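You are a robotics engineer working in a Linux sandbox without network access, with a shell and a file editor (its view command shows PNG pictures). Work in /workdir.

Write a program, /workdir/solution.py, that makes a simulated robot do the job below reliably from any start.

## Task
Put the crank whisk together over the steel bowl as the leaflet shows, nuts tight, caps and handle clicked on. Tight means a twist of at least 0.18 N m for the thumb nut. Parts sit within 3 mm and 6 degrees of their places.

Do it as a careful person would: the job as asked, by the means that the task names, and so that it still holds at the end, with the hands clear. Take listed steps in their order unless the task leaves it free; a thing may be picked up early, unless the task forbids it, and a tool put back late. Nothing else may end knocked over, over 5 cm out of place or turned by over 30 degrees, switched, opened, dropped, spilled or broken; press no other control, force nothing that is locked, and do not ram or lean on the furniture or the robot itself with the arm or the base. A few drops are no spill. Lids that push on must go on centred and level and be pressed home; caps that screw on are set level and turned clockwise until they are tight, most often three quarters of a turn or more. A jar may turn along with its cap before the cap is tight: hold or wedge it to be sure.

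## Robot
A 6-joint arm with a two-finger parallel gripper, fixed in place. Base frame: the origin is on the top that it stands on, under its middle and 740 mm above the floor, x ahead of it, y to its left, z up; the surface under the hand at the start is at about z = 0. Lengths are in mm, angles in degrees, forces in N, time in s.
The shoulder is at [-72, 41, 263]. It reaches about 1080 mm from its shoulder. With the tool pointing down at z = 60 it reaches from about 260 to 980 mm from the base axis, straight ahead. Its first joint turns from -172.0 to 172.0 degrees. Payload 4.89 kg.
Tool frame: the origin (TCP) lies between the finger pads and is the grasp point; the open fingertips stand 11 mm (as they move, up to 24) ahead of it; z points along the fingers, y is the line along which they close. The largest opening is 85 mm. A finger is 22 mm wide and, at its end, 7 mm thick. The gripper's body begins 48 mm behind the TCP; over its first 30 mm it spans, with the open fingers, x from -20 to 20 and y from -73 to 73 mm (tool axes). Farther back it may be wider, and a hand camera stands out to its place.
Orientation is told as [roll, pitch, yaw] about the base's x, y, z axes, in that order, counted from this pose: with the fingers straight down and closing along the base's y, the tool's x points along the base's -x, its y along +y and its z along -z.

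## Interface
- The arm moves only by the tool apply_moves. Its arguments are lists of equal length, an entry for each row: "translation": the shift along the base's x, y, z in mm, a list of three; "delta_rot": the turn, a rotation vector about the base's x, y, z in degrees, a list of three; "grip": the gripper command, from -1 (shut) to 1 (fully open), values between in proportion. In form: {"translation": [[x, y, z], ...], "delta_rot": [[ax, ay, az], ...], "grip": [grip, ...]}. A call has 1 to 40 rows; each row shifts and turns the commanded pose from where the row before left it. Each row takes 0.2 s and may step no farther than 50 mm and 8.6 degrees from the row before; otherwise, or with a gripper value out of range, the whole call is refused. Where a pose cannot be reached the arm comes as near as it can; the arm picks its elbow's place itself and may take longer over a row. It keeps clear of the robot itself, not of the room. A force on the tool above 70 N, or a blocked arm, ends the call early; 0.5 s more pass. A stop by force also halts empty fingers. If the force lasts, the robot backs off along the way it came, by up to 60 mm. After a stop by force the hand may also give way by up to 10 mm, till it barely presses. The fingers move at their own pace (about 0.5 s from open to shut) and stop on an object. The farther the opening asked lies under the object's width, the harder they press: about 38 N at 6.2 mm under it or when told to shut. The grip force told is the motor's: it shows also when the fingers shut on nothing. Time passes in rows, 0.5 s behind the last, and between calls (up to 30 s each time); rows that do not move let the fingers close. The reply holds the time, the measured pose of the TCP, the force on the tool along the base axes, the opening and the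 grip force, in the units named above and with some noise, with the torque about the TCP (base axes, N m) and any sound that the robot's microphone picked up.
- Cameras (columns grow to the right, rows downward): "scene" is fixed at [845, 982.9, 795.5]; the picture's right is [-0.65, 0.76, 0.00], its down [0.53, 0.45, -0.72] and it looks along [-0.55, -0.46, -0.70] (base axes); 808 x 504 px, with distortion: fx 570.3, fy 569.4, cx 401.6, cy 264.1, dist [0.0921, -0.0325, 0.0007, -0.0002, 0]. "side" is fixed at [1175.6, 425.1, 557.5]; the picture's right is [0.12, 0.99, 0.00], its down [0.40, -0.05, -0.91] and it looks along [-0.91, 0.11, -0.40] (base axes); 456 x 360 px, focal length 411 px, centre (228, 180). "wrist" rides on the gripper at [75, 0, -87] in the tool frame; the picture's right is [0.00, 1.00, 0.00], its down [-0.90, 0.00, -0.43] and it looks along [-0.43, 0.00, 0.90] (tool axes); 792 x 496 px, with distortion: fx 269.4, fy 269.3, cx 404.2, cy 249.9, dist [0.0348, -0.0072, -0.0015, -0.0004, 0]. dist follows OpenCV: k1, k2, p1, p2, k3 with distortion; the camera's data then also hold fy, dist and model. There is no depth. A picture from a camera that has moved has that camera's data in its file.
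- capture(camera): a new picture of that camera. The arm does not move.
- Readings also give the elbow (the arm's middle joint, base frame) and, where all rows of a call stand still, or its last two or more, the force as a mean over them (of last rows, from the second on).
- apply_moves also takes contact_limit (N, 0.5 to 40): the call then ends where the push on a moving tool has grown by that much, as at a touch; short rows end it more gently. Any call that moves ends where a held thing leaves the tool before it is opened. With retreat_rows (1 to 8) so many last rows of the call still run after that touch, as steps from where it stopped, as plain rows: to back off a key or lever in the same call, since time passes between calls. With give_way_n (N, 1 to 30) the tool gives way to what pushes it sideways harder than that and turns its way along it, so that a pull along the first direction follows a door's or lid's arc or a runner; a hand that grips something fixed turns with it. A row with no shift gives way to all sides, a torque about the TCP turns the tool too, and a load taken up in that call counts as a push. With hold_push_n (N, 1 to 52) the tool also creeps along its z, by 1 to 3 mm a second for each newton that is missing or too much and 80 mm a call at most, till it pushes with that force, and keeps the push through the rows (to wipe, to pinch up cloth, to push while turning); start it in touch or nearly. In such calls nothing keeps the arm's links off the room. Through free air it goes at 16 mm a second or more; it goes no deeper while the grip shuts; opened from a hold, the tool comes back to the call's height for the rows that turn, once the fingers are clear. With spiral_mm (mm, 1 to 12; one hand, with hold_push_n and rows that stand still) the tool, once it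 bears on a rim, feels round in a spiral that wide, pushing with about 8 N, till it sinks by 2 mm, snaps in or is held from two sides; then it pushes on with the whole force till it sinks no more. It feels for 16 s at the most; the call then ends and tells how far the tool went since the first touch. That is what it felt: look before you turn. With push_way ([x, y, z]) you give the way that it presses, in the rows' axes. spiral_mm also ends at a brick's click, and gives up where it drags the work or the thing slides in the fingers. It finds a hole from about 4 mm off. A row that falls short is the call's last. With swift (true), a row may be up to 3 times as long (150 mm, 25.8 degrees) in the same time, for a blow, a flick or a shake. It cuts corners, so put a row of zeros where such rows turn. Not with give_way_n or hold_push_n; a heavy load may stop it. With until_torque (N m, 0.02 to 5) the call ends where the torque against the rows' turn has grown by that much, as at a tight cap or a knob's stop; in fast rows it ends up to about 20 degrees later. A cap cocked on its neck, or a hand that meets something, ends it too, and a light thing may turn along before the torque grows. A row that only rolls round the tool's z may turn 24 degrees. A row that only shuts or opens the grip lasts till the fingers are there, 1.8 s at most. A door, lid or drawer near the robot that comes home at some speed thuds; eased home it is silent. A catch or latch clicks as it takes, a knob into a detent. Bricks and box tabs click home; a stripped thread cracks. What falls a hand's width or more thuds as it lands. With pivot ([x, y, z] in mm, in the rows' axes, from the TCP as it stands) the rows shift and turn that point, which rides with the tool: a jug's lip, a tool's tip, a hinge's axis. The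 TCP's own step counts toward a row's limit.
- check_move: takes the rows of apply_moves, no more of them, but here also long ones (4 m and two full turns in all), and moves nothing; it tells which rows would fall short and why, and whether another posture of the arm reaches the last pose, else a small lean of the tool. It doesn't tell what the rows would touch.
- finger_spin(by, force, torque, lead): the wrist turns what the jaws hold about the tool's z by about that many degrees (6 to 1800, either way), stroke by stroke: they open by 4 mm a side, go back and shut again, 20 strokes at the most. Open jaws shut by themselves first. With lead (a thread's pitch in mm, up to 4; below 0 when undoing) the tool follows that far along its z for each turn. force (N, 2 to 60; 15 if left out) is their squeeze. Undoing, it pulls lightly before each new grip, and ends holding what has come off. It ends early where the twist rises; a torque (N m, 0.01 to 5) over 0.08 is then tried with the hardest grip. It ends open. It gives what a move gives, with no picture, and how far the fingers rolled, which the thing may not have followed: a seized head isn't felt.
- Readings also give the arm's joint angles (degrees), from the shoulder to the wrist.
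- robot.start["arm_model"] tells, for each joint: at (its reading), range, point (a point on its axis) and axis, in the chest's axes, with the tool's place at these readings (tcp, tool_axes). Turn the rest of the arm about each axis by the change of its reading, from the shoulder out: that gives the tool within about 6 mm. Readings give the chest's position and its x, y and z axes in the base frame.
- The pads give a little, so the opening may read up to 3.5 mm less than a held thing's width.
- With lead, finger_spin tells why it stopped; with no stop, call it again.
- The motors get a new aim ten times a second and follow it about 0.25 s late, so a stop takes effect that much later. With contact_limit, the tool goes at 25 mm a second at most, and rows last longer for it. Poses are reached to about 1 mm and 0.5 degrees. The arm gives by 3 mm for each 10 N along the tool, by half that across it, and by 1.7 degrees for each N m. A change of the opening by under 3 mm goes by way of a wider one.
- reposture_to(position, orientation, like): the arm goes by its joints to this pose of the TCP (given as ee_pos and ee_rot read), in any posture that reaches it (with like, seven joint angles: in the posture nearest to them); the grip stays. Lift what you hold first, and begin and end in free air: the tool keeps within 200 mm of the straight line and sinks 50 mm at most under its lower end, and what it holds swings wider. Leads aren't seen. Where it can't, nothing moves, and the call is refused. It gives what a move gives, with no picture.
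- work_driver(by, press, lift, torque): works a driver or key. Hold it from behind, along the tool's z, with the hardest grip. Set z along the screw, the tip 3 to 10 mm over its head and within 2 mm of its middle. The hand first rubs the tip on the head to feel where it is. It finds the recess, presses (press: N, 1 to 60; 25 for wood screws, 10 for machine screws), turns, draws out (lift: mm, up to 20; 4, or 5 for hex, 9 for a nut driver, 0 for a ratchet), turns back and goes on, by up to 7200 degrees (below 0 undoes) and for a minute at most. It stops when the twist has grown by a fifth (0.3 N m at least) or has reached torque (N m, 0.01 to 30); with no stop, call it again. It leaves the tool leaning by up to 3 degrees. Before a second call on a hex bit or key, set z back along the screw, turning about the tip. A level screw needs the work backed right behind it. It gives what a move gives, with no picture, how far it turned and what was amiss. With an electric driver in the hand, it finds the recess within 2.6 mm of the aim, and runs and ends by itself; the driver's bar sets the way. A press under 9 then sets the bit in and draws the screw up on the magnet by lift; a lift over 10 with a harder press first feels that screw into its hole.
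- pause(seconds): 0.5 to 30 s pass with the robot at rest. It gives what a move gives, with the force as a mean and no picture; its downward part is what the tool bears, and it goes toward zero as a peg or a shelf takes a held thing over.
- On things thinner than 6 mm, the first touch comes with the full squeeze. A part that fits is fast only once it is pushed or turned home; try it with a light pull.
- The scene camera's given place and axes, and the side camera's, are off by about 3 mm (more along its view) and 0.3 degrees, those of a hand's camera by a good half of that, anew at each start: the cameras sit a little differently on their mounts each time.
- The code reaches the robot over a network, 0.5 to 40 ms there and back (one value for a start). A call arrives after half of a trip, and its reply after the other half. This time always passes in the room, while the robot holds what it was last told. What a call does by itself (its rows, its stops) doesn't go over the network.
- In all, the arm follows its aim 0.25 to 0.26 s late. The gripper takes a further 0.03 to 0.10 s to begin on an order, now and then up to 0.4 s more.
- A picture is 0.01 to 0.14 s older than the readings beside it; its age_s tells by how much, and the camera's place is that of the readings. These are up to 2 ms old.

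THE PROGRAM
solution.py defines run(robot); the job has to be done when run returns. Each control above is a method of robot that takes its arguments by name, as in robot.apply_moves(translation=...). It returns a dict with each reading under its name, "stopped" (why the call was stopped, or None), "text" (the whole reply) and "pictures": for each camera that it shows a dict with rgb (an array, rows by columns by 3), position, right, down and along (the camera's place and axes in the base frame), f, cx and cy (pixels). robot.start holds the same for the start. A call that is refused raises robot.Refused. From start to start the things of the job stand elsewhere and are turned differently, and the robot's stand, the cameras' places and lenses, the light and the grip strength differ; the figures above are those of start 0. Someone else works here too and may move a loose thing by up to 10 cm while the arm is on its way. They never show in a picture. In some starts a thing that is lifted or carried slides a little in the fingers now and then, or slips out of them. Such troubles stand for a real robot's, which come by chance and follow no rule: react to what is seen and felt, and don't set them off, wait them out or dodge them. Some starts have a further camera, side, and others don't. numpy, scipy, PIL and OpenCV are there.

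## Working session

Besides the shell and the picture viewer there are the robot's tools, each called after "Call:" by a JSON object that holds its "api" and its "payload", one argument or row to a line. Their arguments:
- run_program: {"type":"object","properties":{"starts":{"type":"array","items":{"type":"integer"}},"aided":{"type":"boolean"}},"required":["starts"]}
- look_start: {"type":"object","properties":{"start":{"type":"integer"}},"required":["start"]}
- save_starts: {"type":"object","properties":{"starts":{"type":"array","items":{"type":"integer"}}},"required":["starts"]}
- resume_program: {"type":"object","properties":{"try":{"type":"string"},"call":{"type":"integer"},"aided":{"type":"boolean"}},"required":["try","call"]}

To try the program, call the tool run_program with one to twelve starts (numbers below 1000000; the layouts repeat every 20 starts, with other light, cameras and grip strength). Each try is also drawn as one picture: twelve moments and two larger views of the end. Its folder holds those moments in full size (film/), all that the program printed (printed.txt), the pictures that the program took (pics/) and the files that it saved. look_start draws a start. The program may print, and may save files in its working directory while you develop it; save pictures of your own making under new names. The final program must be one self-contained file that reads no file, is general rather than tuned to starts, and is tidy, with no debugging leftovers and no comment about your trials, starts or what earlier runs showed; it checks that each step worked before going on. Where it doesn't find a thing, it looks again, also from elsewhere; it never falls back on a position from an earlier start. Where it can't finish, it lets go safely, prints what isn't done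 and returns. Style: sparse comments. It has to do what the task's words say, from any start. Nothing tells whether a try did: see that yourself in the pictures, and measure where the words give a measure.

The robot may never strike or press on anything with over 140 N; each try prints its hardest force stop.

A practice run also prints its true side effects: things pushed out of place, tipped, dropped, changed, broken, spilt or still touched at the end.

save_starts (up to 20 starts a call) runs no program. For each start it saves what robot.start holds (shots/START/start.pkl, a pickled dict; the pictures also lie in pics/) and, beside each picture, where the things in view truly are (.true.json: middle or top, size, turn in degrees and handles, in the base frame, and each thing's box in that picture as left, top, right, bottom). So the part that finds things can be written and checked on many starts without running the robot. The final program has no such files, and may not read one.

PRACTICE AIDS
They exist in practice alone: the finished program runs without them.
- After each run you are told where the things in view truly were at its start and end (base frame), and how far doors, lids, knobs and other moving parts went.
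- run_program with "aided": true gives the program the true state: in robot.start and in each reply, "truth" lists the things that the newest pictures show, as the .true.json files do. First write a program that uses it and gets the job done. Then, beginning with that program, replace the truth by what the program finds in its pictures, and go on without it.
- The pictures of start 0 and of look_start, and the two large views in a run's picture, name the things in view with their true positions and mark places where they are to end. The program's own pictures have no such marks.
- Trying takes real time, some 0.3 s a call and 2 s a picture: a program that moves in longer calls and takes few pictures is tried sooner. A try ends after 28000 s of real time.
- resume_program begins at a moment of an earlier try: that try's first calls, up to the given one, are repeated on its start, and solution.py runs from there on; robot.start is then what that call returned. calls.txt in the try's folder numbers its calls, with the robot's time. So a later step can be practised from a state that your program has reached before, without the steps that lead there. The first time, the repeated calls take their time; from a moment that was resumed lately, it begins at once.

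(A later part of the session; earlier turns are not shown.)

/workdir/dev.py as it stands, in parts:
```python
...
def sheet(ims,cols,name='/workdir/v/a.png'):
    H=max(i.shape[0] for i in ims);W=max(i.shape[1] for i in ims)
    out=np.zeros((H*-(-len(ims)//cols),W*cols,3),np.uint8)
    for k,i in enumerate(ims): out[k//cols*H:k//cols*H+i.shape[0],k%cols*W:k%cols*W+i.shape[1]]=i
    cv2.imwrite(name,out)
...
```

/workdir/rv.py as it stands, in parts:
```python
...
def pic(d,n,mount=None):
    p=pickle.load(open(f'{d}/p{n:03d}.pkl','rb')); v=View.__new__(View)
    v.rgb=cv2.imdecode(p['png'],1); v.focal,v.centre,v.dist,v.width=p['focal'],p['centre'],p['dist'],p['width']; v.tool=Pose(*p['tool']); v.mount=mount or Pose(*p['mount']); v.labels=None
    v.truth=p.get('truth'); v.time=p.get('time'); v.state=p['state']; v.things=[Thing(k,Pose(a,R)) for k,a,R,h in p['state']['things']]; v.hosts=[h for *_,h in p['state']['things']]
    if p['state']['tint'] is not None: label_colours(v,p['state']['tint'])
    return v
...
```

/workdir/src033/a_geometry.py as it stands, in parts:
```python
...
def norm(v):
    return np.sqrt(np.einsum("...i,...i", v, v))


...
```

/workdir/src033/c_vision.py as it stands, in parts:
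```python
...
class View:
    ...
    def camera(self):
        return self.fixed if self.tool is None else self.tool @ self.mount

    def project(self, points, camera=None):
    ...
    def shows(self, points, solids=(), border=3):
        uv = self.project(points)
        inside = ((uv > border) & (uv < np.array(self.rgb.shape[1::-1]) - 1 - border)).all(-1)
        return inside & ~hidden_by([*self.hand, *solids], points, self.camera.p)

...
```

```bash
cd /workdir; ls runs/033_start58; cat rv.py; grep -n "pic 77" -A22 runs/033_start55/log.txt | head -30; sed -n '1,3p' runs/033_start55/calls.txt; awk '$0~/ 9[78][0-9]\.| 99[0-9]\./' runs/033_start55/calls.txt | cut -c1-260 | head -20
```

```text
calls.txt
end.pkl
film
film.png
log.txt
p001.pkl
p002.pkl
p003.pkl
p004.pkl
p005.pkl
p006.pkl
p007.pkl
p008.pkl
p009.pkl
p010.pkl
p011.pkl
p012.pkl
p013.pkl
p014.pkl
p015.pkl
p016.pkl
p017.pkl
p018.pkl
p019.pkl
p020.pkl
p021.pkl
p022.pkl
p023.pkl
p024.pkl
p025.pkl
p026.pkl
p027.pkl
p028.pkl
p029.pkl
p030.pkl
p031.pkl
p032.pkl
p033.pkl
p034.pkl
p035.pkl
p036.pkl
p037.pkl
p038.pkl
p039.pkl
p040.pkl
p041.pkl
p042.pkl
p043.pkl
p044.pkl
p045.pkl
p046.pkl
p047.pkl
p048.pkl
p049.pkl
p050.pkl
p051.pkl
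p052.pkl
p053.pkl
p054.pkl
p055.pkl
p056.pkl
p057.pkl
p058.pkl
p059.pkl
p060.pkl
p061.pkl
p062.pkl
p063.pkl
p064.pkl
p065.pkl
p066.pkl
p067.pkl
p068.pkl
p069.pkl
p070.pkl
p071.pkl
p072.pkl
p073.pkl
p074.pkl
p075.pkl
p076.pkl
p077.pkl
p078.pkl
p079.pkl
p080.pkl
p081.pkl
p082.pkl
p083.pkl
p084.pkl
p085.pkl
p086.pkl
p087.pkl
p088.pkl
p089.pkl
p090.pkl
p091.pkl
p092.pkl
p093.pkl
p094.pkl
p095.pkl
p096.pkl
p097.pkl
p098.pkl
p099.pkl
p100.pkl
p101.pkl
p102.pkl
p103.pkl
p104.pkl
p105.pkl
p106.pkl
p107.pkl
p108.pkl
p109.pkl
p110.pkl
p111.pkl
p112.pkl
p113.pkl
p114.pkl
p115.pkl
p116.pkl
p117.pkl
p118.pkl
p119.pkl
p120.pkl
p121.pkl
p122.pkl
p123.pkl
p124.pkl
p125.pkl
p126.pkl
p127.pkl
p128.pkl
p129.pkl
p130.pkl
p131.pkl
p132.pkl
p133.pkl
p134.pkl
p135.pkl
p136.pkl
p137.pkl
p138.pkl
p139.pkl
p140.pkl
p141.pkl
p142.pkl
p143.pkl
p144.pkl
p145.pkl
p146.pkl
p147.pkl
p148.pkl
p149.pkl
p150.pkl
p151.pkl
p152.pkl
p153.pkl
p154.pkl
p155.pkl
p156.pkl
p157.pkl
p158.pkl
p159.pkl
p160.pkl
p161.pkl
p162.pkl
p163.pkl
p164.pkl
p165.pkl
p166.pkl
p167.pkl
p168.pkl
p169.pkl
p170.pkl
p171.pkl
p172.pkl
p173.pkl
p174.pkl
p175.pkl
p176.pkl
pics
printed.txt
replies.txt
solution.py
from dev import *
import dev,json
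dev.log=lambda *a:None
def pic(d,n,mount=None):
    p=pickle.load(open(f'{d}/p{n:03d}.pkl','rb')); v=View.__new__(View)
    v.rgb=cv2.imdecode(p['png'],1); v.focal,v.centre,v.dist,v.width=p['focal'],p['centre'],p['dist'],p['width']; v.tool=Pose(*p['tool']); v.mount=mount or Pose(*p['mount']); v.labels=None
    v.truth=p.get('truth'); v.time=p.get('time'); v.state=p['state']; v.things=[Thing(k,Pose(a,R)) for k,a,R,h in p['state']['things']]; v.hosts=[h for *_,h in p['state']['things']]
    if p['state']['tint'] is not None: label_colours(v,p['state']['tint'])
    return v
def draw(v,kinds=None,scale=1.0,crop=None):
    im=cv2.resize(v.rgb[...,::-1].copy(),None,fx=scale,fy=scale,interpolation=cv2.INTER_CUBIC if scale>1 else cv2.INTER_AREA)
    for t in v.things:
        if len(t.shape.edges) and (kinds is None or t.kind in kinds):
            for q in Trace(v,t.shape,t.pose,[s for o in v.things if o is not t for s in o.cover],1,True).pixel: cv2.circle(im,tuple(np.rint(((q+.5)*scale-.5)*8).astype(int).tolist()),5,(255,0,255),-1,cv2.LINE_AA,3)
    if crop: im=im[int(crop[1]*scale):int(crop[3]*scale),int(crop[0]*scale):int(crop[2]*scale)]
    return im
def rundir(s): return sorted(glob.glob(f'/workdir/runs/{s}*' if '_' in s else f'/workdir/runs/*_start{s}'))[-1]
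if __name__=='__main__':
    # rv.py start cols scale crop n n n
    d=rundir(sys.argv[1]); crop=None if sys.argv[4]=='-' else list(map(int,sys.argv[4].split(','))); ims=[]
    for n in sys.argv[5:]:
        im=draw(pic(d,int(n)),None,float(sys.argv[3]),crop).copy(); cv2.putText(im,n,(3,16),0,.6,(0,255,0),2); ims.append(im)
    sheet(ims,int(sys.argv[2]))
215:   pic 77
216-  in hand -0.04 0.49
217-   at [-0.7 -0.3 68.9] [0.4 0.6 -0.2]
218-   at [-0.7 -0.2 36.5] [-0.8 -0.2 -0.8]
219-   at [-1.2 -0.1 16.3] [-0.5 -0.5 -0.6]
220-   at [-0.6 -0.2 5.7] [1.0 0.0 -0.9]
221-   at [-0.7 0.2 -0.2] [-0.3 -0.1 0.4]
222-   at [-0.8 0.2 -0.3] [-0.9 -0.5 4.3]
223-TROUBLE the arm stopped on its way (it fell short) 
224-== whisk 1 988.00 155.67
225-TROUBLE the arm stopped on its way (it fell short) 
226-== whisk 2 988.90 155.68
227-  plan whisk 0.18 0.00 9 27 5.43 ([0.0 0.0 125.0])
228-   way 2.11
229-   pic 78
230-  confirm [304.5 -287.0 144.8] [1.4 -0.7 0.0] 0.57
231-  width 7.90 9
232-   pic 79
233-   held [1.3 0.0 0.0] 0.63
234-   pic 80
235-  in hand -0.15 0.41
236-   at [-0.2 0.4 47.1] [-0.2 -0.9 -1.3]
237-   at [0.3 0.3 8.9] [-1.0 0.2 -0.4]
1 1.8 s apply_moves
2 1.9 s check_move
3 8.1 s apply_moves
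385 970.8 s apply_moves
386 976.5 s apply_moves
387 980.2 s apply_moves
388 982.5 s apply_moves
389 984.0 s apply_moves
390 985.4 s apply_moves
391 986.1 s apply_moves
392 987.0 s apply_moves
393 988.0 s apply_moves
394 988.9 s apply_moves
395 996.8 s check_move
```

```bash
cd /workdir; python3 rv.py 033_start57 4 0.45 - 129 130 131 132 133 137 138 139 140 144 147 154 161 168 172 175
```

```text
(no output)
```

View /workdir/v/a.png

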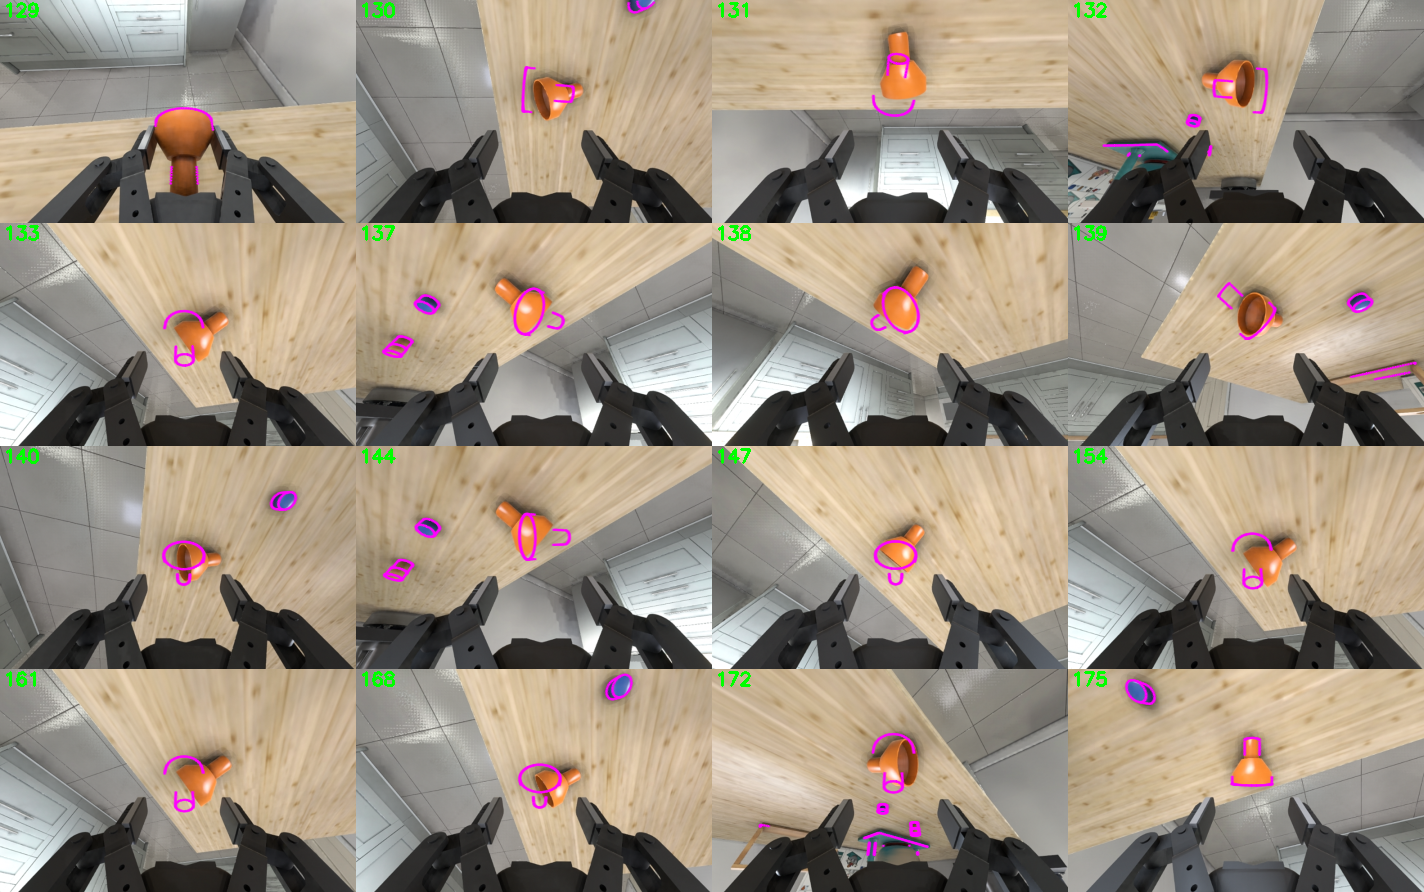

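```bash
cd /workdir; cat src/b_parts.py; grep -n "" runs/033_start55/replies.txt | grep -n "time_s: 98[5-8]" | head; 
```

```text
# ---------------------------------------------------------------- the parts and the hand

POST, SPINDLE, TAB, CRANK_ARM = 128.0, 42.0, 64.0, 50.0


def turned(*sections, hole=0.0, dome=0.0):
    """A round part from its sections (radius, bottom, top), with a hole in its top or a dome on it."""
    rods, top = [rod(*section) for section in sections], sections[-1][2]
    edges = [rim(r, z, face) for r, low, high in sections for z, face in ((low, -1), (high, 1))]
    if dome:
        return Shape([*rods, rod(3, top, top + dome)], edges, rods, rods)
    return Shape(rods, [*edges, rim(hole, top, hole=True)], rods)


def both(make):
    return [item for side in (-1, 1) for item in make(side)]


STAND_RODS = both(lambda s: [rod(11, 30, 93, s * POST), rod(4, 93, 158, s * POST)])
CRANK_SOLIDS = [rod(29, 0, 10), box((0, 56.5), (-7, 7), (37, 45)), rod(10.6, 10, 45), rod(3, 45, 63, CRANK_ARM)]
LEVER = Shape(CRANK_SOLIDS, [rim(2.8, 62.5, x=CRANK_ARM), *[
    edge for z, face in ((45, 1), (37, -1)) for edge in (
        np.roll(rim(6.8, z, face, CRANK_ARM), 7, 0)[:14],
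        *both(lambda s: [ridge([10, 7 * s, z], [50, 7 * s, z], face * Z, s * Y, 1.5)]))]], CRANK_SOLIDS[3:])
RACK_ENDS = both(lambda s: [box((s * 119 - 5, s * 119 + 5), (-33, 33), (8, 104))])
SHEET = Pose(ZERO, turn(59.5 * X))
SHAPES = {
    "stand": Shape(
        [box((-155, 155), (-70, 70), (0, 18)), rod(63, 18, 23), *both(lambda s: [rod(15, 18, 30, s * POST)]), *STAND_RODS],
        [top_ridges((-154.5, 154.5), (-69.5, 69.5), 16.5), *both(lambda s: [rim(11, 93, x=s * POST)])], STAND_RODS),
    "ring": Shape([rod(56, 0, 11)], [rim(56, 11), rim(56, 0, -1), rim(44, 11, hole=True)], [rod(56, 0, 11)]),
    "bowl": Shape([rod(44, 0, 12), rod(75, 12, 30), rod(88, 30, 55), rod(100, 55, 103)], [rim(101, 102)],
                  cover=[rod(62, 12, 30), rod(80, 30, 55), rod(88, 55, 80), rod(94, 80, 102)]),
    "spacer": turned((11, 0, 40), hole=4.5),
    "bridge": Shape(
        [box((-147, 147), (-29, 29), (0, 12)), box((-20, 20), (29, 84), (0, 12)), rod(9, 12, 16), rod(4, 16, 73)],
        [top_ridges((-147, 147), (-29, 29), 12), top_ridges((-20, 20), (28, 84), 12), rim(11.5, 12, y=TAB, hole=True),
         *both(lambda s: [rim(5, 12, x=s * POST, hole=True), rim(21.25, 12, x=s * SPINDLE, hole=True)])]),
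    "nut": turned((9, 0, 4), (14.7, 4, 16), hole=4.4),
    "whisk": Shape([rod(17.5, -99, -72), rod(11, -72, -55), rod(4.5, -55, -12), rod(20.5, -12, 0), rod(25, 0, 4), rod(4, 4, 32)],
                   [rim(25, 0, -1), rim(25, 4), rim(20.5, -8, -1), rim(16.5, -12, -1)],
                   [rod(25, 0, 4), rod(20.5, -8, 0), rod(2.6, -28, -12), rod(3.6, -39, -28), rod(3.7, 4, 22), rod(3, 22, 32)],
                   [rod(2.6, -39, -12), rod(16.5, -12, -8), rod(20.5, -8, 0), rod(25, 0, 4), rod(3, 4, 32)]),
    "gear": turned((14.3, 0, 10), (9, 10, 18), hole=4.1),
    "cap": turned((8, 0, 12.2), dome=2.2),
    "funnel": Shape([rod(11, 0, 26), rod(21, 26, 38), rod(29, 38, 63)], [rim(29, 63), rim(10.5, 0, -1)],
                    [rod(29, 52, 63), rod(10.8, 2, 22)], [rod(10.5, 0, 28), rod(14, 28, 38), rod(20, 38, 51), rod(29, 51, 63)]),
    "crank": Shape(CRANK_SOLIDS, [rim(29, 10), rim(29, 0, -1), rim(10.6, 45), rim(4.5, 45, hole=True), LEVER.edges], CRANK_SOLIDS[2:]),
    "handle": turned((11, 0, 19), (11.7, 19, 33.5), dome=4.5),
    "blue cap": turned((10.5, 0, 14.2), dome=2.8),
    "rack": Shape([box((-124, 124), (-33, 33), (104, 112)), box((-124, 124), (-40, 40), (0, 8)), *RACK_ENDS],
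                  [top_ridges((-124, 124), (-33, 33), 112), top_ridges((-124, 124), (-40, 40), 8)]),
    "leaflet": Shape([box((-218, 218), (0, 308), (-10, 8)).moved(SHEET), box((-218, 218), (0, 195), (0, 3))]),
}


class Thing:
    """A thing on the table, or on its host once it is built in."""

    def __init__(self, kind, pose, score=1.0):
        self.kind, self.shape, self.score = kind, SHAPES[kind], score
        self.host, self.seat, self.fell = None, pose, False

    @property
    def pose(self):
        return self.seat if self.host is None else self.host.pose @ self.seat

    @pose.setter
    def pose(self, pose):
        self.seat = pose if self.host is None else self.host.pose.inverse() @ pose

    def hand_over(self, host):
        pose, self.host = self.pose, host
        self.pose = pose

    @property
    def skin(self):
        return self.pose.out(skin_of(self.kind))

    @property
    def solids(self):
        return [solid.moved(self.pose) for solid in self.shape.solids]

    @property
    def cover(self):
        return [solid.moved(self.pose) for solid in self.shape.cover]


@functools.lru_cache(maxsize=None)
def skin_of(kind):
    return np.vstack([solid.skin(5 if solid.half.max() < 35 else 14) for solid in SHAPES[kind].solids])


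def tip_ahead(width):
    return np.sqrt(57.15 ** 2 - (width / 2 - 6) ** 2) - 32.85


def finger_solids(width):
    tip, half = tip_ahead(width), width / 2
    return both(lambda s: [box((-11, 11), sorted((s * half, s * (half + 8))), (tip - 9, tip)),
                           box((-11, 11), sorted((s * half, s * (half + 13))), (tip - 38, tip - 9))])


def knuckle_solids(width):
    tip, half = tip_ahead(width), width / 2
    return [box((-20, 20), (-63 - 0.14 * width, 63 + 0.14 * width), (-95, -52)),
            *both(lambda s: [box((-14, 14), sorted((s * half, s * (half + 23))), (tip - 46, tip - 35)),
                             box((-19.5, 19.5), sorted((s * 0.5 * half, s * (0.75 * half + 43))), (-52, tip - 44))])]


HOUSING = [rod(39, -150, -86), box((-58, -30), (-18, 18), (-126, -82)), box((30, 70), (-17, 17), (-124, -89)),
           box((66, 100), (-17, 17), (-119, -82))]


@functools.lru_cache(maxsize=None)
def hand_skin(width):
    """Points on the fingers, and on the rest of the hand."""
    return (np.vstack([solid.skin(6) for solid in finger_solids(width)]),
            np.vstack([solid.skin(13) for solid in knuckle_solids(width) + HOUSING]))
230:230:230 time_s: 985.4 | ee_pos: [305.1, -273.1, 168.2] | ee_rot: [-0.7, -75.1, -98.3] | force: [-0.9, -0.5, 4.3] | mean force: [0.26, -0.36, 4.55] | ft_torque: [-0.07, -0.03, 0.06] | grip_width: 8.8 | gripper_force: 21.0 | joint angles: [-36.6, 54.8, 0.0, 147.0, 261.9, 149.0, 26.1] | elbow: [343.3, -201.4, 510.2] | joints allow a turn about the tool's z of: [150.0, -200.0] | chest position: [-0.1, -0.1, 263.0] | chest axes: [[1.0, 0.0, 0.0], [0.0, 1.0, 0.0], [0.0, 0.0, 1.0]]
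231:231:231 time_s: 986.1 | ee_pos: [305.2, -273.1, 168.3] | ee_rot: [-0.6, -75.1, -98.4] | force: [-0.1, 0.2, -0.2] | ft_torque: [-0.01, -0.01, 0.01] | grip_width: 8.8 | gripper_force: 20.8 | joint angles: [-36.6, 54.8, 0.0, 147.0, 261.9, 149.0, 26.1] | elbow: [343.3, -201.4, 510.2] | joints allow a turn about the tool's z of: [150.0, -200.0] | chest position: [-0.1, -0.1, 263.0] | chest axes: [[1.0, 0.0, 0.0], [0.0, 1.0, 0.0], [0.0, 0.0, 1.0]]
232:232:232 time_s: 987.0 | ee_pos: [305.6, -274.0, 168.4] | ee_rot: [-0.7, -75.0, -98.2] | force: [-0.5, -2.6, 0.4] | mean force: [0.84, -2.78, -0.64] | ft_torque: [0.08, -0.05, 0.19] | grip_width: 26.2 | gripper_force: 0.0 | joint angles: [-36.8, 54.8, 0.0, 147.0, 262.0, 148.7, 25.9] | elbow: [344.6, -204.3, 507.7] | joints allow a turn about the tool's z of: [150.0, -150.0] | chest position: [-0.1, -0.1, 263.0] | chest axes: [[1.0, 0.0, 0.0], [0.0, 1.0, 0.0], [0.0, 0.0, 1.0]]
233:233:233 time_s: 988.0 | ee_pos: [305.8, -272.9, 169.0] | ee_rot: [0.0, -75.1, -98.6] | force: [-0.1, -4.8, -3.9] | ft_torque: [-0.19, -0.24, 0.27] | grip_width: 25.8 | gripper_force: 0.1 | joint angles: [-36.5, 54.8, 0.0, 147.1, 262.2, 148.7, 26.0] | elbow: [342.2, -200.2, 506.9] | out of reach, approached as far as the arm can: row 2 (row 2: the arm would meet the robot's body; short by 8.0 mm and 0.0 degrees) | joints allow a turn about the tool's z of: [0.0, 0.0] | chest position: [-0.1, -0.1, 263.0] | chest axes: [[1.0, 0.0, 0.0001], [0.0, 1.0, 0.0], [-0.0001, 0.0, 1.0]]
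234:234:234 time_s: 988.9 | ee_pos: [306.2, -270.8, 168.8] | ee_rot: [-1.3, -74.8, -97.5] | force: [2.8, -1.7, 0.5] | ft_torque: [0.13, 0.11, 0.01] | grip_width: 26.2 | gripper_force: 0.0 | joint angles: [-36.1, 54.5, 0.0, 147.3, 261.3, 149.0, 26.5] | elbow: [344.6, -198.8, 508.4] | out of reach, approached as far as the arm can: row 2 (row 2: the arm would meet the robot's body; short by 6.0 mm and 0.0 degrees) | joints allow a turn about the tool's z of: [0.0, 0.0] | chest position: [-0.1, -0.1, 263.0] | chest axes: [[1.0, 0.0, 0.0], [0.0, 1.0, 0.0], [0.0, 0.0, 1.0]]
```

```bash
cd /workdir; cat src/c_vision.py; head -c 600 runs/033_start55/replies.txt
```

```text
# ---------------------------------------------------------------- pictures

class View:
    """A picture with its camera; a hand camera's place follows from the tool's pose and the mount."""

    def __init__(self, picture, tool=None, width=0.0, mount=None):
        self.rgb = np.ascontiguousarray(picture["rgb"])
        self.focal = np.array([picture["f"], picture.get("fy", picture["f"])])
        self.centre = np.array([picture["cx"], picture["cy"]])
        self.dist = np.array(picture.get("dist", np.zeros(5)), float)
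        self.fixed = Pose(picture["position"], np.c_[picture["right"], picture["down"], picture["along"]])
        self.tool, self.mount, self.width, self.labels = tool, mount, width, None

    @property
    def hand(self):
        return [] if self.tool is None else [solid.moved(self.tool) for solid in finger_solids(self.width) + knuckle_solids(self.width)]

    @property
    def camera(self):
        return self.fixed if self.tool is None else self.tool @ self.mount

    def project(self, points, camera=None):
        c = (camera or self.camera).into(points)
        x, y = (np.clip(c[..., i] / np.maximum(c[..., 2], 1e-3), -1.9, 1.9) for i in (0, 1))
        k1, k2, p1, p2 = self.dist[:4]
        r2 = x * x + y * y
        gain = 1 + k1 * r2 + k2 * r2 * r2
        return self.centre + self.focal * np.stack([x * gain + 2 * p1 * x * y + p2 * (r2 + 2 * x * x),
                                                    y * gain + p1 * (r2 + 2 * y * y) + 2 * p2 * x * y], -1)

    def rays(self, pixels):
        pixels = np.asarray(pixels, float)
        plain = cv2.undistortPoints(((pixels - self.centre) / self.focal).reshape(-1, 1, 2), np.eye(3), self.dist)
        return unit(np.c_[plain[:, 0], np.ones(len(plain))] @ self.camera.R.T).reshape(*pixels.shape[:-1], 3)

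    def shows(self, points, solids=(), border=3):
        uv = self.project(points)
        inside = ((uv > border) & (uv < np.array(self.rgb.shape[1::-1]) - 1 - border)).all(-1)
        return inside & ~hidden_by([*self.hand, *solids], points, self.camera.p)

    def contrast(self):
        """Brightness and two stretched colour differences."""
        mix = np.array([[0.3, 0.5, 0.2], [1.0, -1.0, 0.0], [0.3, 0.3, -0.6]], np.float32)
        return cv2.transform(self.rgb.astype(np.float32), mix)


def sample(image, pixels):
    grid = np.asarray(pixels, np.float32).reshape(-1, 2)
    padded = np.pad(grid, ((0, -len(grid) % 512), (0, 0))).reshape(-1, 512, 2)
    if not len(grid):
        return np.zeros((*np.shape(pixels)[:-1], *image.shape[2:]), np.float32)
    values = cv2.remap(image, padded, None, cv2.INTER_LINEAR, borderMode=cv2.BORDER_REPLICATE)
    return values.reshape(-1, *image.shape[2:])[:len(grid)].reshape(*np.shape(pixels)[:-1], *image.shape[2:])


class Trace:
    """A shape's outline in one view, with the picture's edge strength across each of its samples."""
    STEP = 0.5

    def __init__(self, view, shape, pose, solids, reach, creases=False):
        place, tangent, out = shape.outline(pose.into(view.camera.p), creases)
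        own = [solid.moved(pose) for solid in shape.cover]
        seen = view.shows(pose.out(place + 0.8 * out), [*own, *solids])
        self.view, self.place, self.share = view, place[seen], seen.mean() if len(seen) else 0.0
        points = pose.out(self.place)
        self.pixel = view.project(points)
        ahead = unit(view.project(points + 0.1 * tangent[seen] @ pose.R.T) - self.pixel)
        normal = ahead[:, ::-1] * [1, -1]
        outward = view.project(points + 0.1 * out[seen] @ pose.R.T) - self.pixel
        self.normal = normal * np.where((normal * outward).sum(1) < 0, -1, 1)[:, None]
        self.offsets = np.arange(-reach - 1, reach + 1.01, self.STEP)
        across = self.pixel[:, None] + self.offsets[:, None] * self.normal[:, None]
        image = view.contrast()
        profile = sum(sample(image, across + s * ahead[:, None]) for s in (-1, 0, 1)) / 3
        self.strength = norm(ndimage.gaussian_filter1d(profile, 1.3, axis=1, order=1, mode="nearest")) / self.STEP

    def shift(self, pose, camera=None):
        """How far the samples lie outside their first places, in pixels, at another pose."""
        return ((self.view.project(pose.out(self.place), camera) - self.pixel) * self.normal).sum(-1)

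    def slopes(self, pose, ways):
        return 20 * np.array([self.shift(pose.nudged(0.05 * way)) for way in ways]).T

    def score(self, shifts):
        index = np.clip(np.rint((shifts - self.offsets[0]) / self.STEP).astype(int), 0, len(self.offsets) - 1)
        s = self.strength[np.arange(len(self.place)), index]
        return (s / (s + 8)).sum(-1)

    def nearest_edges(self, spread):
        """The offset of the likeliest edge at each sample, and its weight."""
        s = self.strength
        peak = (s[:, 1:-1] >= s[:, :-2]) & (s[:, 1:-1] > s[:, 2:])
        worth = peak * np.sqrt(s[:, 1:-1]) * np.exp(-0.5 * (self.offsets[1:-1] / spread) ** 2)
        rows, best = np.arange(len(s)), worth.argmax(1) + 1
        a, b, c = s[rows, best - 1], s[rows, best], s[rows, best + 1]
        fine = np.clip(0.5 * (a - c) / np.minimum(a - 2 * b + c, -1e-6), -1, 1)
        return self.offsets[best] + fine * self.STEP, peak.any(1) * b ** 2 / (b ** 2 + 16)


def robust_step(jacobian, offsets, weights, scale, prior, gone=0.0):
    step = np.zeros(jacobian.shape[1])
    for width in (4 * scale, 2 * scale, scale, scale):
        w = weights / (1 + ((offsets - jacobian @ step) / width) ** 2) ** 2
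        step = np.linalg.solve(jacobian.T @ (w[:, None] * jacobian) + np.diag(prior), jacobian.T @ (w * offsets) - prior * gone)
    return step


SLIDE = np.eye(6)[:2]
SLIDE_TURN = np.eye(6)[[0, 1, 5]]
TURN = np.eye(6)[[5]]
SHIFT = np.eye(6)[:3]
FREE = np.eye(6)


def slides(*directions):
    return np.c_[np.array(directions), np.zeros((len(directions), 3))]


def swings(*axes, lever=ZERO):
    """Turns about a pivot from which the shape's origin lies at lever."""
    return np.c_[np.radians(np.cross(axes, lever)), axes]


def dangling(pose, tool):
    """The twists by which a part that is held by its rim may give way."""
    closing, lever = tool.R[:, 1], pose.p - tool.p
    return np.r_[swings(Z, unit(cross(Z, closing)), lever=lever), slides(Z), swings(closing, lever=lever)]


def fit(shape, pose, views, ways, solids=(), search=0.0, creases=False, doubt=10.0):
    """Moves a shape along the given twists, by about doubt at most, till its outline lies on the pictures' edges.

    The first two twists are searched over a wider range. Returns the pose and the share of the outline that is matched."""
    def traces(reach):
        found = [Trace(view, shape, pose, solids, reach, creases) for view in views]
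        found = [trace for trace in found if len(trace.place)]
        return found, [trace.slopes(pose, ways) for trace in found]

    if search:
        nearest = min(norm(view.camera.p - pose.p) for view in views)
        pitch = nearest / views[0].focal[0]
        found, slopes = traces(np.ceil(1.5 * search / pitch) + 2)
        steps = np.linspace(-search, search, 2 * int(min(np.ceil(search / pitch), 16)) + 1)
        grid = np.array(list(itertools.product(steps, repeat=len(ways[:2]))))
        grid = grid[norm(grid) <= search + 1e-6]
        if found:
            worth = sum(trace.score(grid @ slope[:, :2].T) for trace, slope in zip(found, slopes))
            worth *= 1 - 0.08 * (norm(grid) / search) ** 2
            pose = pose.nudged(grid[worth.argmax()] @ ways[:2])
    matched, gone = 0.0, np.zeros(len(ways))
    for spread in (3.0, 2.0, 1.2, 1.0):
        found, slopes = traces(np.ceil(2 * spread))
        if sum(len(trace.place) for trace in found) < 12:
            return pose, 0.0
        offsets, weights = np.hstack([trace.nearest_edges(spread) for trace in found])
        jacobian = np.c_[np.vstack(slopes), np.ones(len(offsets))]
        prior = len(offsets) * np.r_[0.006 / np.square(doubt) * np.ones(len(ways)), 0.02]
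        step = robust_step(jacobian, offsets, weights, 0.5 * spread, prior, np.r_[gone, 0])
        pose, gone = pose.nudged(step[:-1] @ ways), gone + step[:-1]
        matched = np.mean(weights * (np.abs(offsets - jacobian @ step) < 0.8))
    return pose, matched


def best_fit(shape, poses, *arguments, **options):
    return max((fit(shape, pose, *arguments, **options) for pose in poses), key=lambda item: item[1])


def calibrate(mount, views, things):
    """Finds how the hand camera sits on the tool from several views of upright things; changes mount and their poses."""
    for spread in (4.0, 3.0, 2.0, 1.2, 1.0, 1.0):
        blocks, edges = [], []
        for index, thing in enumerate(things):
            others = [solid for other in things if other is not thing for solid in other.cover]
            for trace in (Trace(view, thing.shape, thing.pose, others, np.ceil(2 * spread)) for view in views):
                if len(trace.place):
                    block = np.zeros((len(trace.place), 6 + 4 * len(things)))
                    block[:, :6] = 20 * np.array([trace.shift(thing.pose, trace.view.tool @ mount.nudged(0.05 * way)) for way in FREE]).T
                    block[:, 6 + 4 * index:10 + 4 * index] = np.c_[trace.slopes(thing.pose, SLIDE_TURN), np.ones(len(block))]
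                    blocks.append(block)
                    edges.append(trace.nearest_edges(spread))
        step = robust_step(np.vstack(blocks), *np.hstack(edges), 0.5 * spread, np.r_[0.1, 0.1, 0.1, 5, 5, 5, [0.02, 0.02, 0.02, 5] * len(things)])
        better = mount.nudged(step[:6])
        mount.p, mount.R = better.p, better.R
        for thing, own in zip(things, step[6:].reshape(-1, 4)):
            thing.pose = thing.pose.nudged(own[:3] @ SLIDE_TURN)
1 time_s: 1.8 | ee_pos: [270.7, -486.0, 418.8] | ee_rot: [0.0, 0.0, 0.0] | force: [0.3, 0.1, 0.4] | ft_torque: [-0.02, 0.01, -0.01] | grip_width: 85.5 | gripper_force: 0.1 | joint angles: [-81.2, 2.9, 0.0, 91.0, 93.9, 90.0, -81.3] | elbow: [71.3, -19.1, 685.4] | joints allow a turn about the tool's z of: [250.0, -90.0] | chest position: [-0.1, -0.1, 263.0] | chest axes: [[1.0, 0.0, 0.0], [0.0, 1.0, 0.0], [0.0, 0.0, 1.0]]
2 time_s: 8.1 | ee_pos: [238.6, -446.0, 419.7] | ee_rot: [0.3, -4.8, 156.9] | force: [-0.9, -0.4, 0.7] | ft_torque: [-0.03, 0.02, 0.02] | grip_width: 85.5 | gripper_force: 0.1
```

```bash
cd /workdir; cat sc.py; cat > t75.py <<'E'
from rv import *
d='runs/033_start58'; ims=[]
for n in range(1,146):
    v=pic(d,n); p=np.array([706,266,15.])
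    if v.shows(p[None],(),30)[0] and norm(v.camera.p-p)<620:
        u=v.project(p[None])[0]; s=norm(v.camera.p-p)/200
        M=np.float32([[s,0,70-s*u[0]],[0,s,70-s*u[1]]]); im=cv2.warpAffine(v.rgb[...,::-1].copy(),M,(140,140)); cv2.putText(im,str(n),(3,16),0,.6,(0,255,0),2); ims.append(im)
print(len(ims)); sheet(ims[::max(len(ims)//40,1)][:50],10)
E
python3 t75.py
```

```text
from rv import *
class FakeArm:
    def __init__(s,tool,w): s.tool=s.pose=s.aim=tool; s.width=s.opening=w
    def reaches(s,p): return True
    def follow(s,p,*a,**k): s.tool=s.pose=s.aim=p[-1]
def scene_at(d,n):
    v=pic(d,n); sc=Scene.__new__(Scene); sc.arm=FakeArm(v.tool,v.width); sc.mount=v.mount; sc.lens=pic(d,n); st=v.state
    sc.things=v.things; sc.tint=st['tint']; sc.half=st['half']; sc.table=Pose(*st['table']); sc.arm.held=None
    poses=[t.pose for t in v.things]
    for t,h,p in zip(v.things,v.hosts,poses):
        if h is not None:
            t.host=sc.arm if h<0 else v.things[h]; t.seat=(v.tool if h<0 else poses[h]).inverse()@p
            if h<0: sc.arm.held=t
    sc.unknown=[]; sc.reserved=[]; sc.misses=[]; sc.fallen=set(); sc.walls=[]; first=next(P for P in (pickle.load(open(f,"rb"))["state"]["things"] for f in sorted(glob.glob(d+"/p*.pkl"))) if len(P)>=5); now=sc.things; sc.things=[Thing(k,Pose(a,R)) for k,a,R,h in first]; sc.raise_walls(); sc.things=now; return sc,v
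55
```

View /workdir/v/a.png

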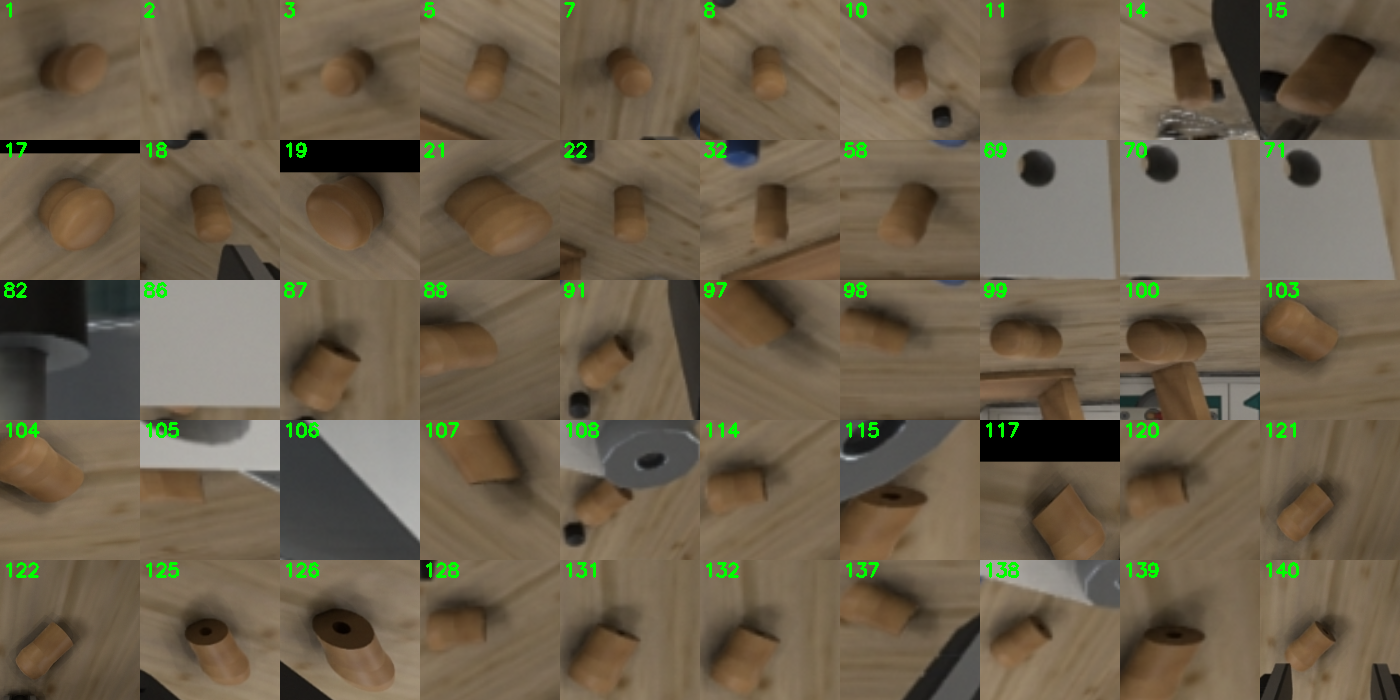

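```bash
cd /workdir; python3 rv.py 033_start58 3 0.58 - 67 68 69 72 73 77; grep -n "pic 58" -A75 runs/033_start58/log.txt | grep -v candid | cut -c1-100 | tr '\n' '|' | sed 's/[0-9]*- *//g' | cut -c1-2500; echo; awk '$1>=134 && $1<=152' runs/033_start58/replies.txt | cut -c1-150
```

```text
135:   pic 58|measure bowl [0.9 0.7 0.0] [0.0 0.0 0.0] 0.61 3|adjust bowl [0.3 1.1 18.0] 109.74|== spacer 0 410.60 116.10|plan spacer 0.00 0.00 22 40 2.54 ([0.0 0.0 40.0])|pic 59|confirm [506.8 285.0 0.0] [0.3 0.4 0.0] 0.93|width 20.40 22|pic 60|held [0.2 0.0 0.0] 0.90|pic 61|in hand 0.05 0.75|at [0.6 0.1 0.2] [1.4 1.5 7.7]|at [0.6 0.1 0.2] [1.5 2.2 8.7]|pic 62|share 1.00|== spacer 0 449.80 122.92|plan spacer 0.00 8.00 22 40 4.25 ([0.0 0.0 40.0])|pic 63|confirm [962.7 236.6 0.0] [0.5 0.5 0.0] 0.96|width 21.50 22|pic 64|held [0.3 0.0 0.0] 0.82|pic 65|in hand 0.01 0.94|at [0.2 0.1 4.7] [0.3 0.1 0.3]|at [0.0 0.1 0.1] [1.8 0.8 7.5]|at [0.0 0.2 0.1] [2.0 0.1 7.5]|pic 66|share 1.00|== bridge 0 489.70 128.44|plan bridge 0.00 0.00 41.50 62 1.26 ([0.0 0.0 40.0])|pic 67|confirm [413.1 381.4 0.0] [0.0 0.0 0.0] 0.97|width 40.90 41.50|pic 68|held [0.1 0.0 0.0] 0.90|pic 69|in hand 5.04 0.10|! call 141 stopped in row 3: the force on the tool changed by as much as was asked|at [1.4 0.1 38.8] [3.9 1.5 4.0]|at [1.4 0.2 38.8] [2.1 1.1 6.4]|pic 70|in hand 2.78 0.10|! call 145 stopped in row 5: the force on the tool changed by as much as was asked|at [0.4 0.0 38.8] [0.5 0.8 6.8]|pic 71|in hand 4.48 0.12|pic 72|in hand 4.67 0.04|! call 149 stopped in row 2: the force on the tool changed by as much as was asked|pic 73|confirm [29.1 449.6 0.0] [0.0 0.0 0.0] 0.09|pic 74|pic 75|pic 76|gone ()|pic 77|pic 78|pic 79|examine bridge [24.0 528.4 0.0] 0.00 0.94|askew 0.07 [0.0 0.0 0.1] 0.93|TROUBLE it is not where it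 was |== bridge 1 566.50 173.32|pic 80|pic 81|pic 82|pic 83|measure stand [0.2 0.5 0.0] [0.0 0.0 0.1] 0.55 4|plan bridge 0.00 0.00 41.50 62 1.15 ([0.0 0.0 40.0])|pic 84|confirm [23.8 528.6 0.0] [0.2 0.2 0.0] 0.96|width 41.10 41.50|pic 85|held [0.1 0.0 0.0] 0.65|

134 time_s: 487.5 | ee_pos: [411.4, -58.9, 136.2] | ee_rot: [0.1, -8.2, -79.6] | force: [0.6, -0.6, 0.6] | mean force: [0.05, -0.12, 0.68] | ft_torque
135 time_s: 489.7 | ee_pos: [409.7, -49.8, 200.3] | ee_rot: [0.1, -8.2, -79.6] | force: [0.3, -0.8, 0.0] | ft_torque: [-0.02, 0.01, -0.01] | grip_widt
136 time_s: 495.7 | ee_pos: [412.6, 381.9, 90.7] | ee_rot: [0.1, 0.2, 91.7] | force: [-0.3, 0.1, 0.0] | ft_torque: [0.01, -0.01, -0.04] | grip_width: 
137 time_s: 499.8 | ee_pos: [412.9, 381.5, 27.9] | ee_rot: [0.1, 0.2, 91.7] | force: [0.7, -1.1, -0.3] | ft_torque: [-0.03, -0.04, 0.0] | grip_width: 
138 time_s: 501.2 | ee_pos: [412.9, 381.4, 28.0] | ee_rot: [0.1, 0.2, 91.7] | force: [-0.7, -1.7, 1.8] | mean force: [-0.03, -0.38, 0.82] | ft_torque:
139 time_s: 504.2 | ee_pos: [412.7, 381.6, 66.2] | ee_rot: [0.0, 0.2, 91.7] | force: [0.3, 0.0, -1.6] | ft_torque: [0.02, 0.02, 0.04] | grip_width: 40
140 time_s: 511.0 | ee_pos: [456.0, 59.6, 210.8] | ee_rot: [0.3, -0.8, -19.4] | force: [5.6, 0.6, 1.6] | ft_torque: [0.11, -0.32, 0.13] | grip_width: 
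141 time_s: 512.7 | ee_pos: [455.6, 59.1, 208.5] | ee_rot: [0.3, -0.8, -19.7] | force: [2.1, -1.8, -1.1] | ft_torque: [-0.02, -0.1, 0.04] | grip_width
142 time_s: 517.0 | ee_pos: [456.0, 59.6, 199.8] | ee_rot: [-0.2, -0.8, -19.7] | force: [3.9, -1.5, 4.0] | mean force: [4.35, -1.57, 3.21] | ft_torque
143 time_s: 520.8 | ee_pos: [456.0, 59.3, 199.8] | ee_rot: [-0.1, -0.7, -19.7] | force: [2.1, 1.1, 6.4] | mean force: [2.74, 0.3, 6.81] | ft_torque: [
144 time_s: 521.9 | ee_pos: [453.7, 59.3, 207.0] | ee_rot: [-0.1, 0.5, -19.7] | force: [1.7, 0.2, -0.7] | ft_torque: [-0.07, -0.02, 0.07] | grip_width
145 time_s: 523.9 | ee_pos: [454.5, 59.0, 199.9] | ee_rot: [0.1, 0.2, -19.9] | force: [2.0, -0.7, -0.6] | ft_torque: [-0.1, -0.08, 0.05] | grip_width:
146 time_s: 527.6 | ee_pos: [454.6, 59.2, 199.8] | ee_rot: [0.1, 0.2, -19.9] | force: [0.5, -0.8, 6.8] | mean force: [1.33, -1.4, 5.92] | ft_torque: [
147 time_s: 528.5 | ee_pos: [453.7, 59.6, 207.3] | ee_rot: [0.2, 0.8, -19.9] | force: [1.6, 0.5, -2.0] | ft_torque: [0.04, 0.05, 0.02] | grip_width: 7
148 time_s: 538.3 | ee_pos: [29.3, 449.2, 59.2] | ee_rot: [-0.1, 0.7, 93.8] | force: [0.5, 0.2, -0.4] | ft_torque: [-0.01, -0.1, 0.09] | grip_width: 7
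149 time_s: 539.7 | ee_pos: [28.9, 449.6, 58.6] | ee_rot: [-0.1, 0.9, 93.8] | force: [0.5, -0.6, -1.0] | ft_torque: [-0.08, -0.03, 0.0] | grip_width: 
150 time_s: 542.3 | ee_pos: [29.0, 449.8, 58.1] | ee_rot: [-0.1, 0.4, 93.8] | force: [2.7, -1.7, 3.9] | mean force: [0.08, -0.94, 3.73] | ft_torque: [
151 time_s: 543.0 | ee_pos: [29.0, 449.7, 58.1] | ee_rot: [-0.1, 0.4, 93.8] | force: [-0.2, -0.4, 0.2] | ft_torque: [-0.05, 0.05, 0.0] | grip_width: 7
152 time_s: 544.1 | ee_pos: [29.1, 449.8, 57.8] | ee_rot: [-0.1, 0.4, 93.8] | force: [0.4, -0.3, -0.9] | mean force: [0.09, -0.05, -0.03] | ft_torque:
```

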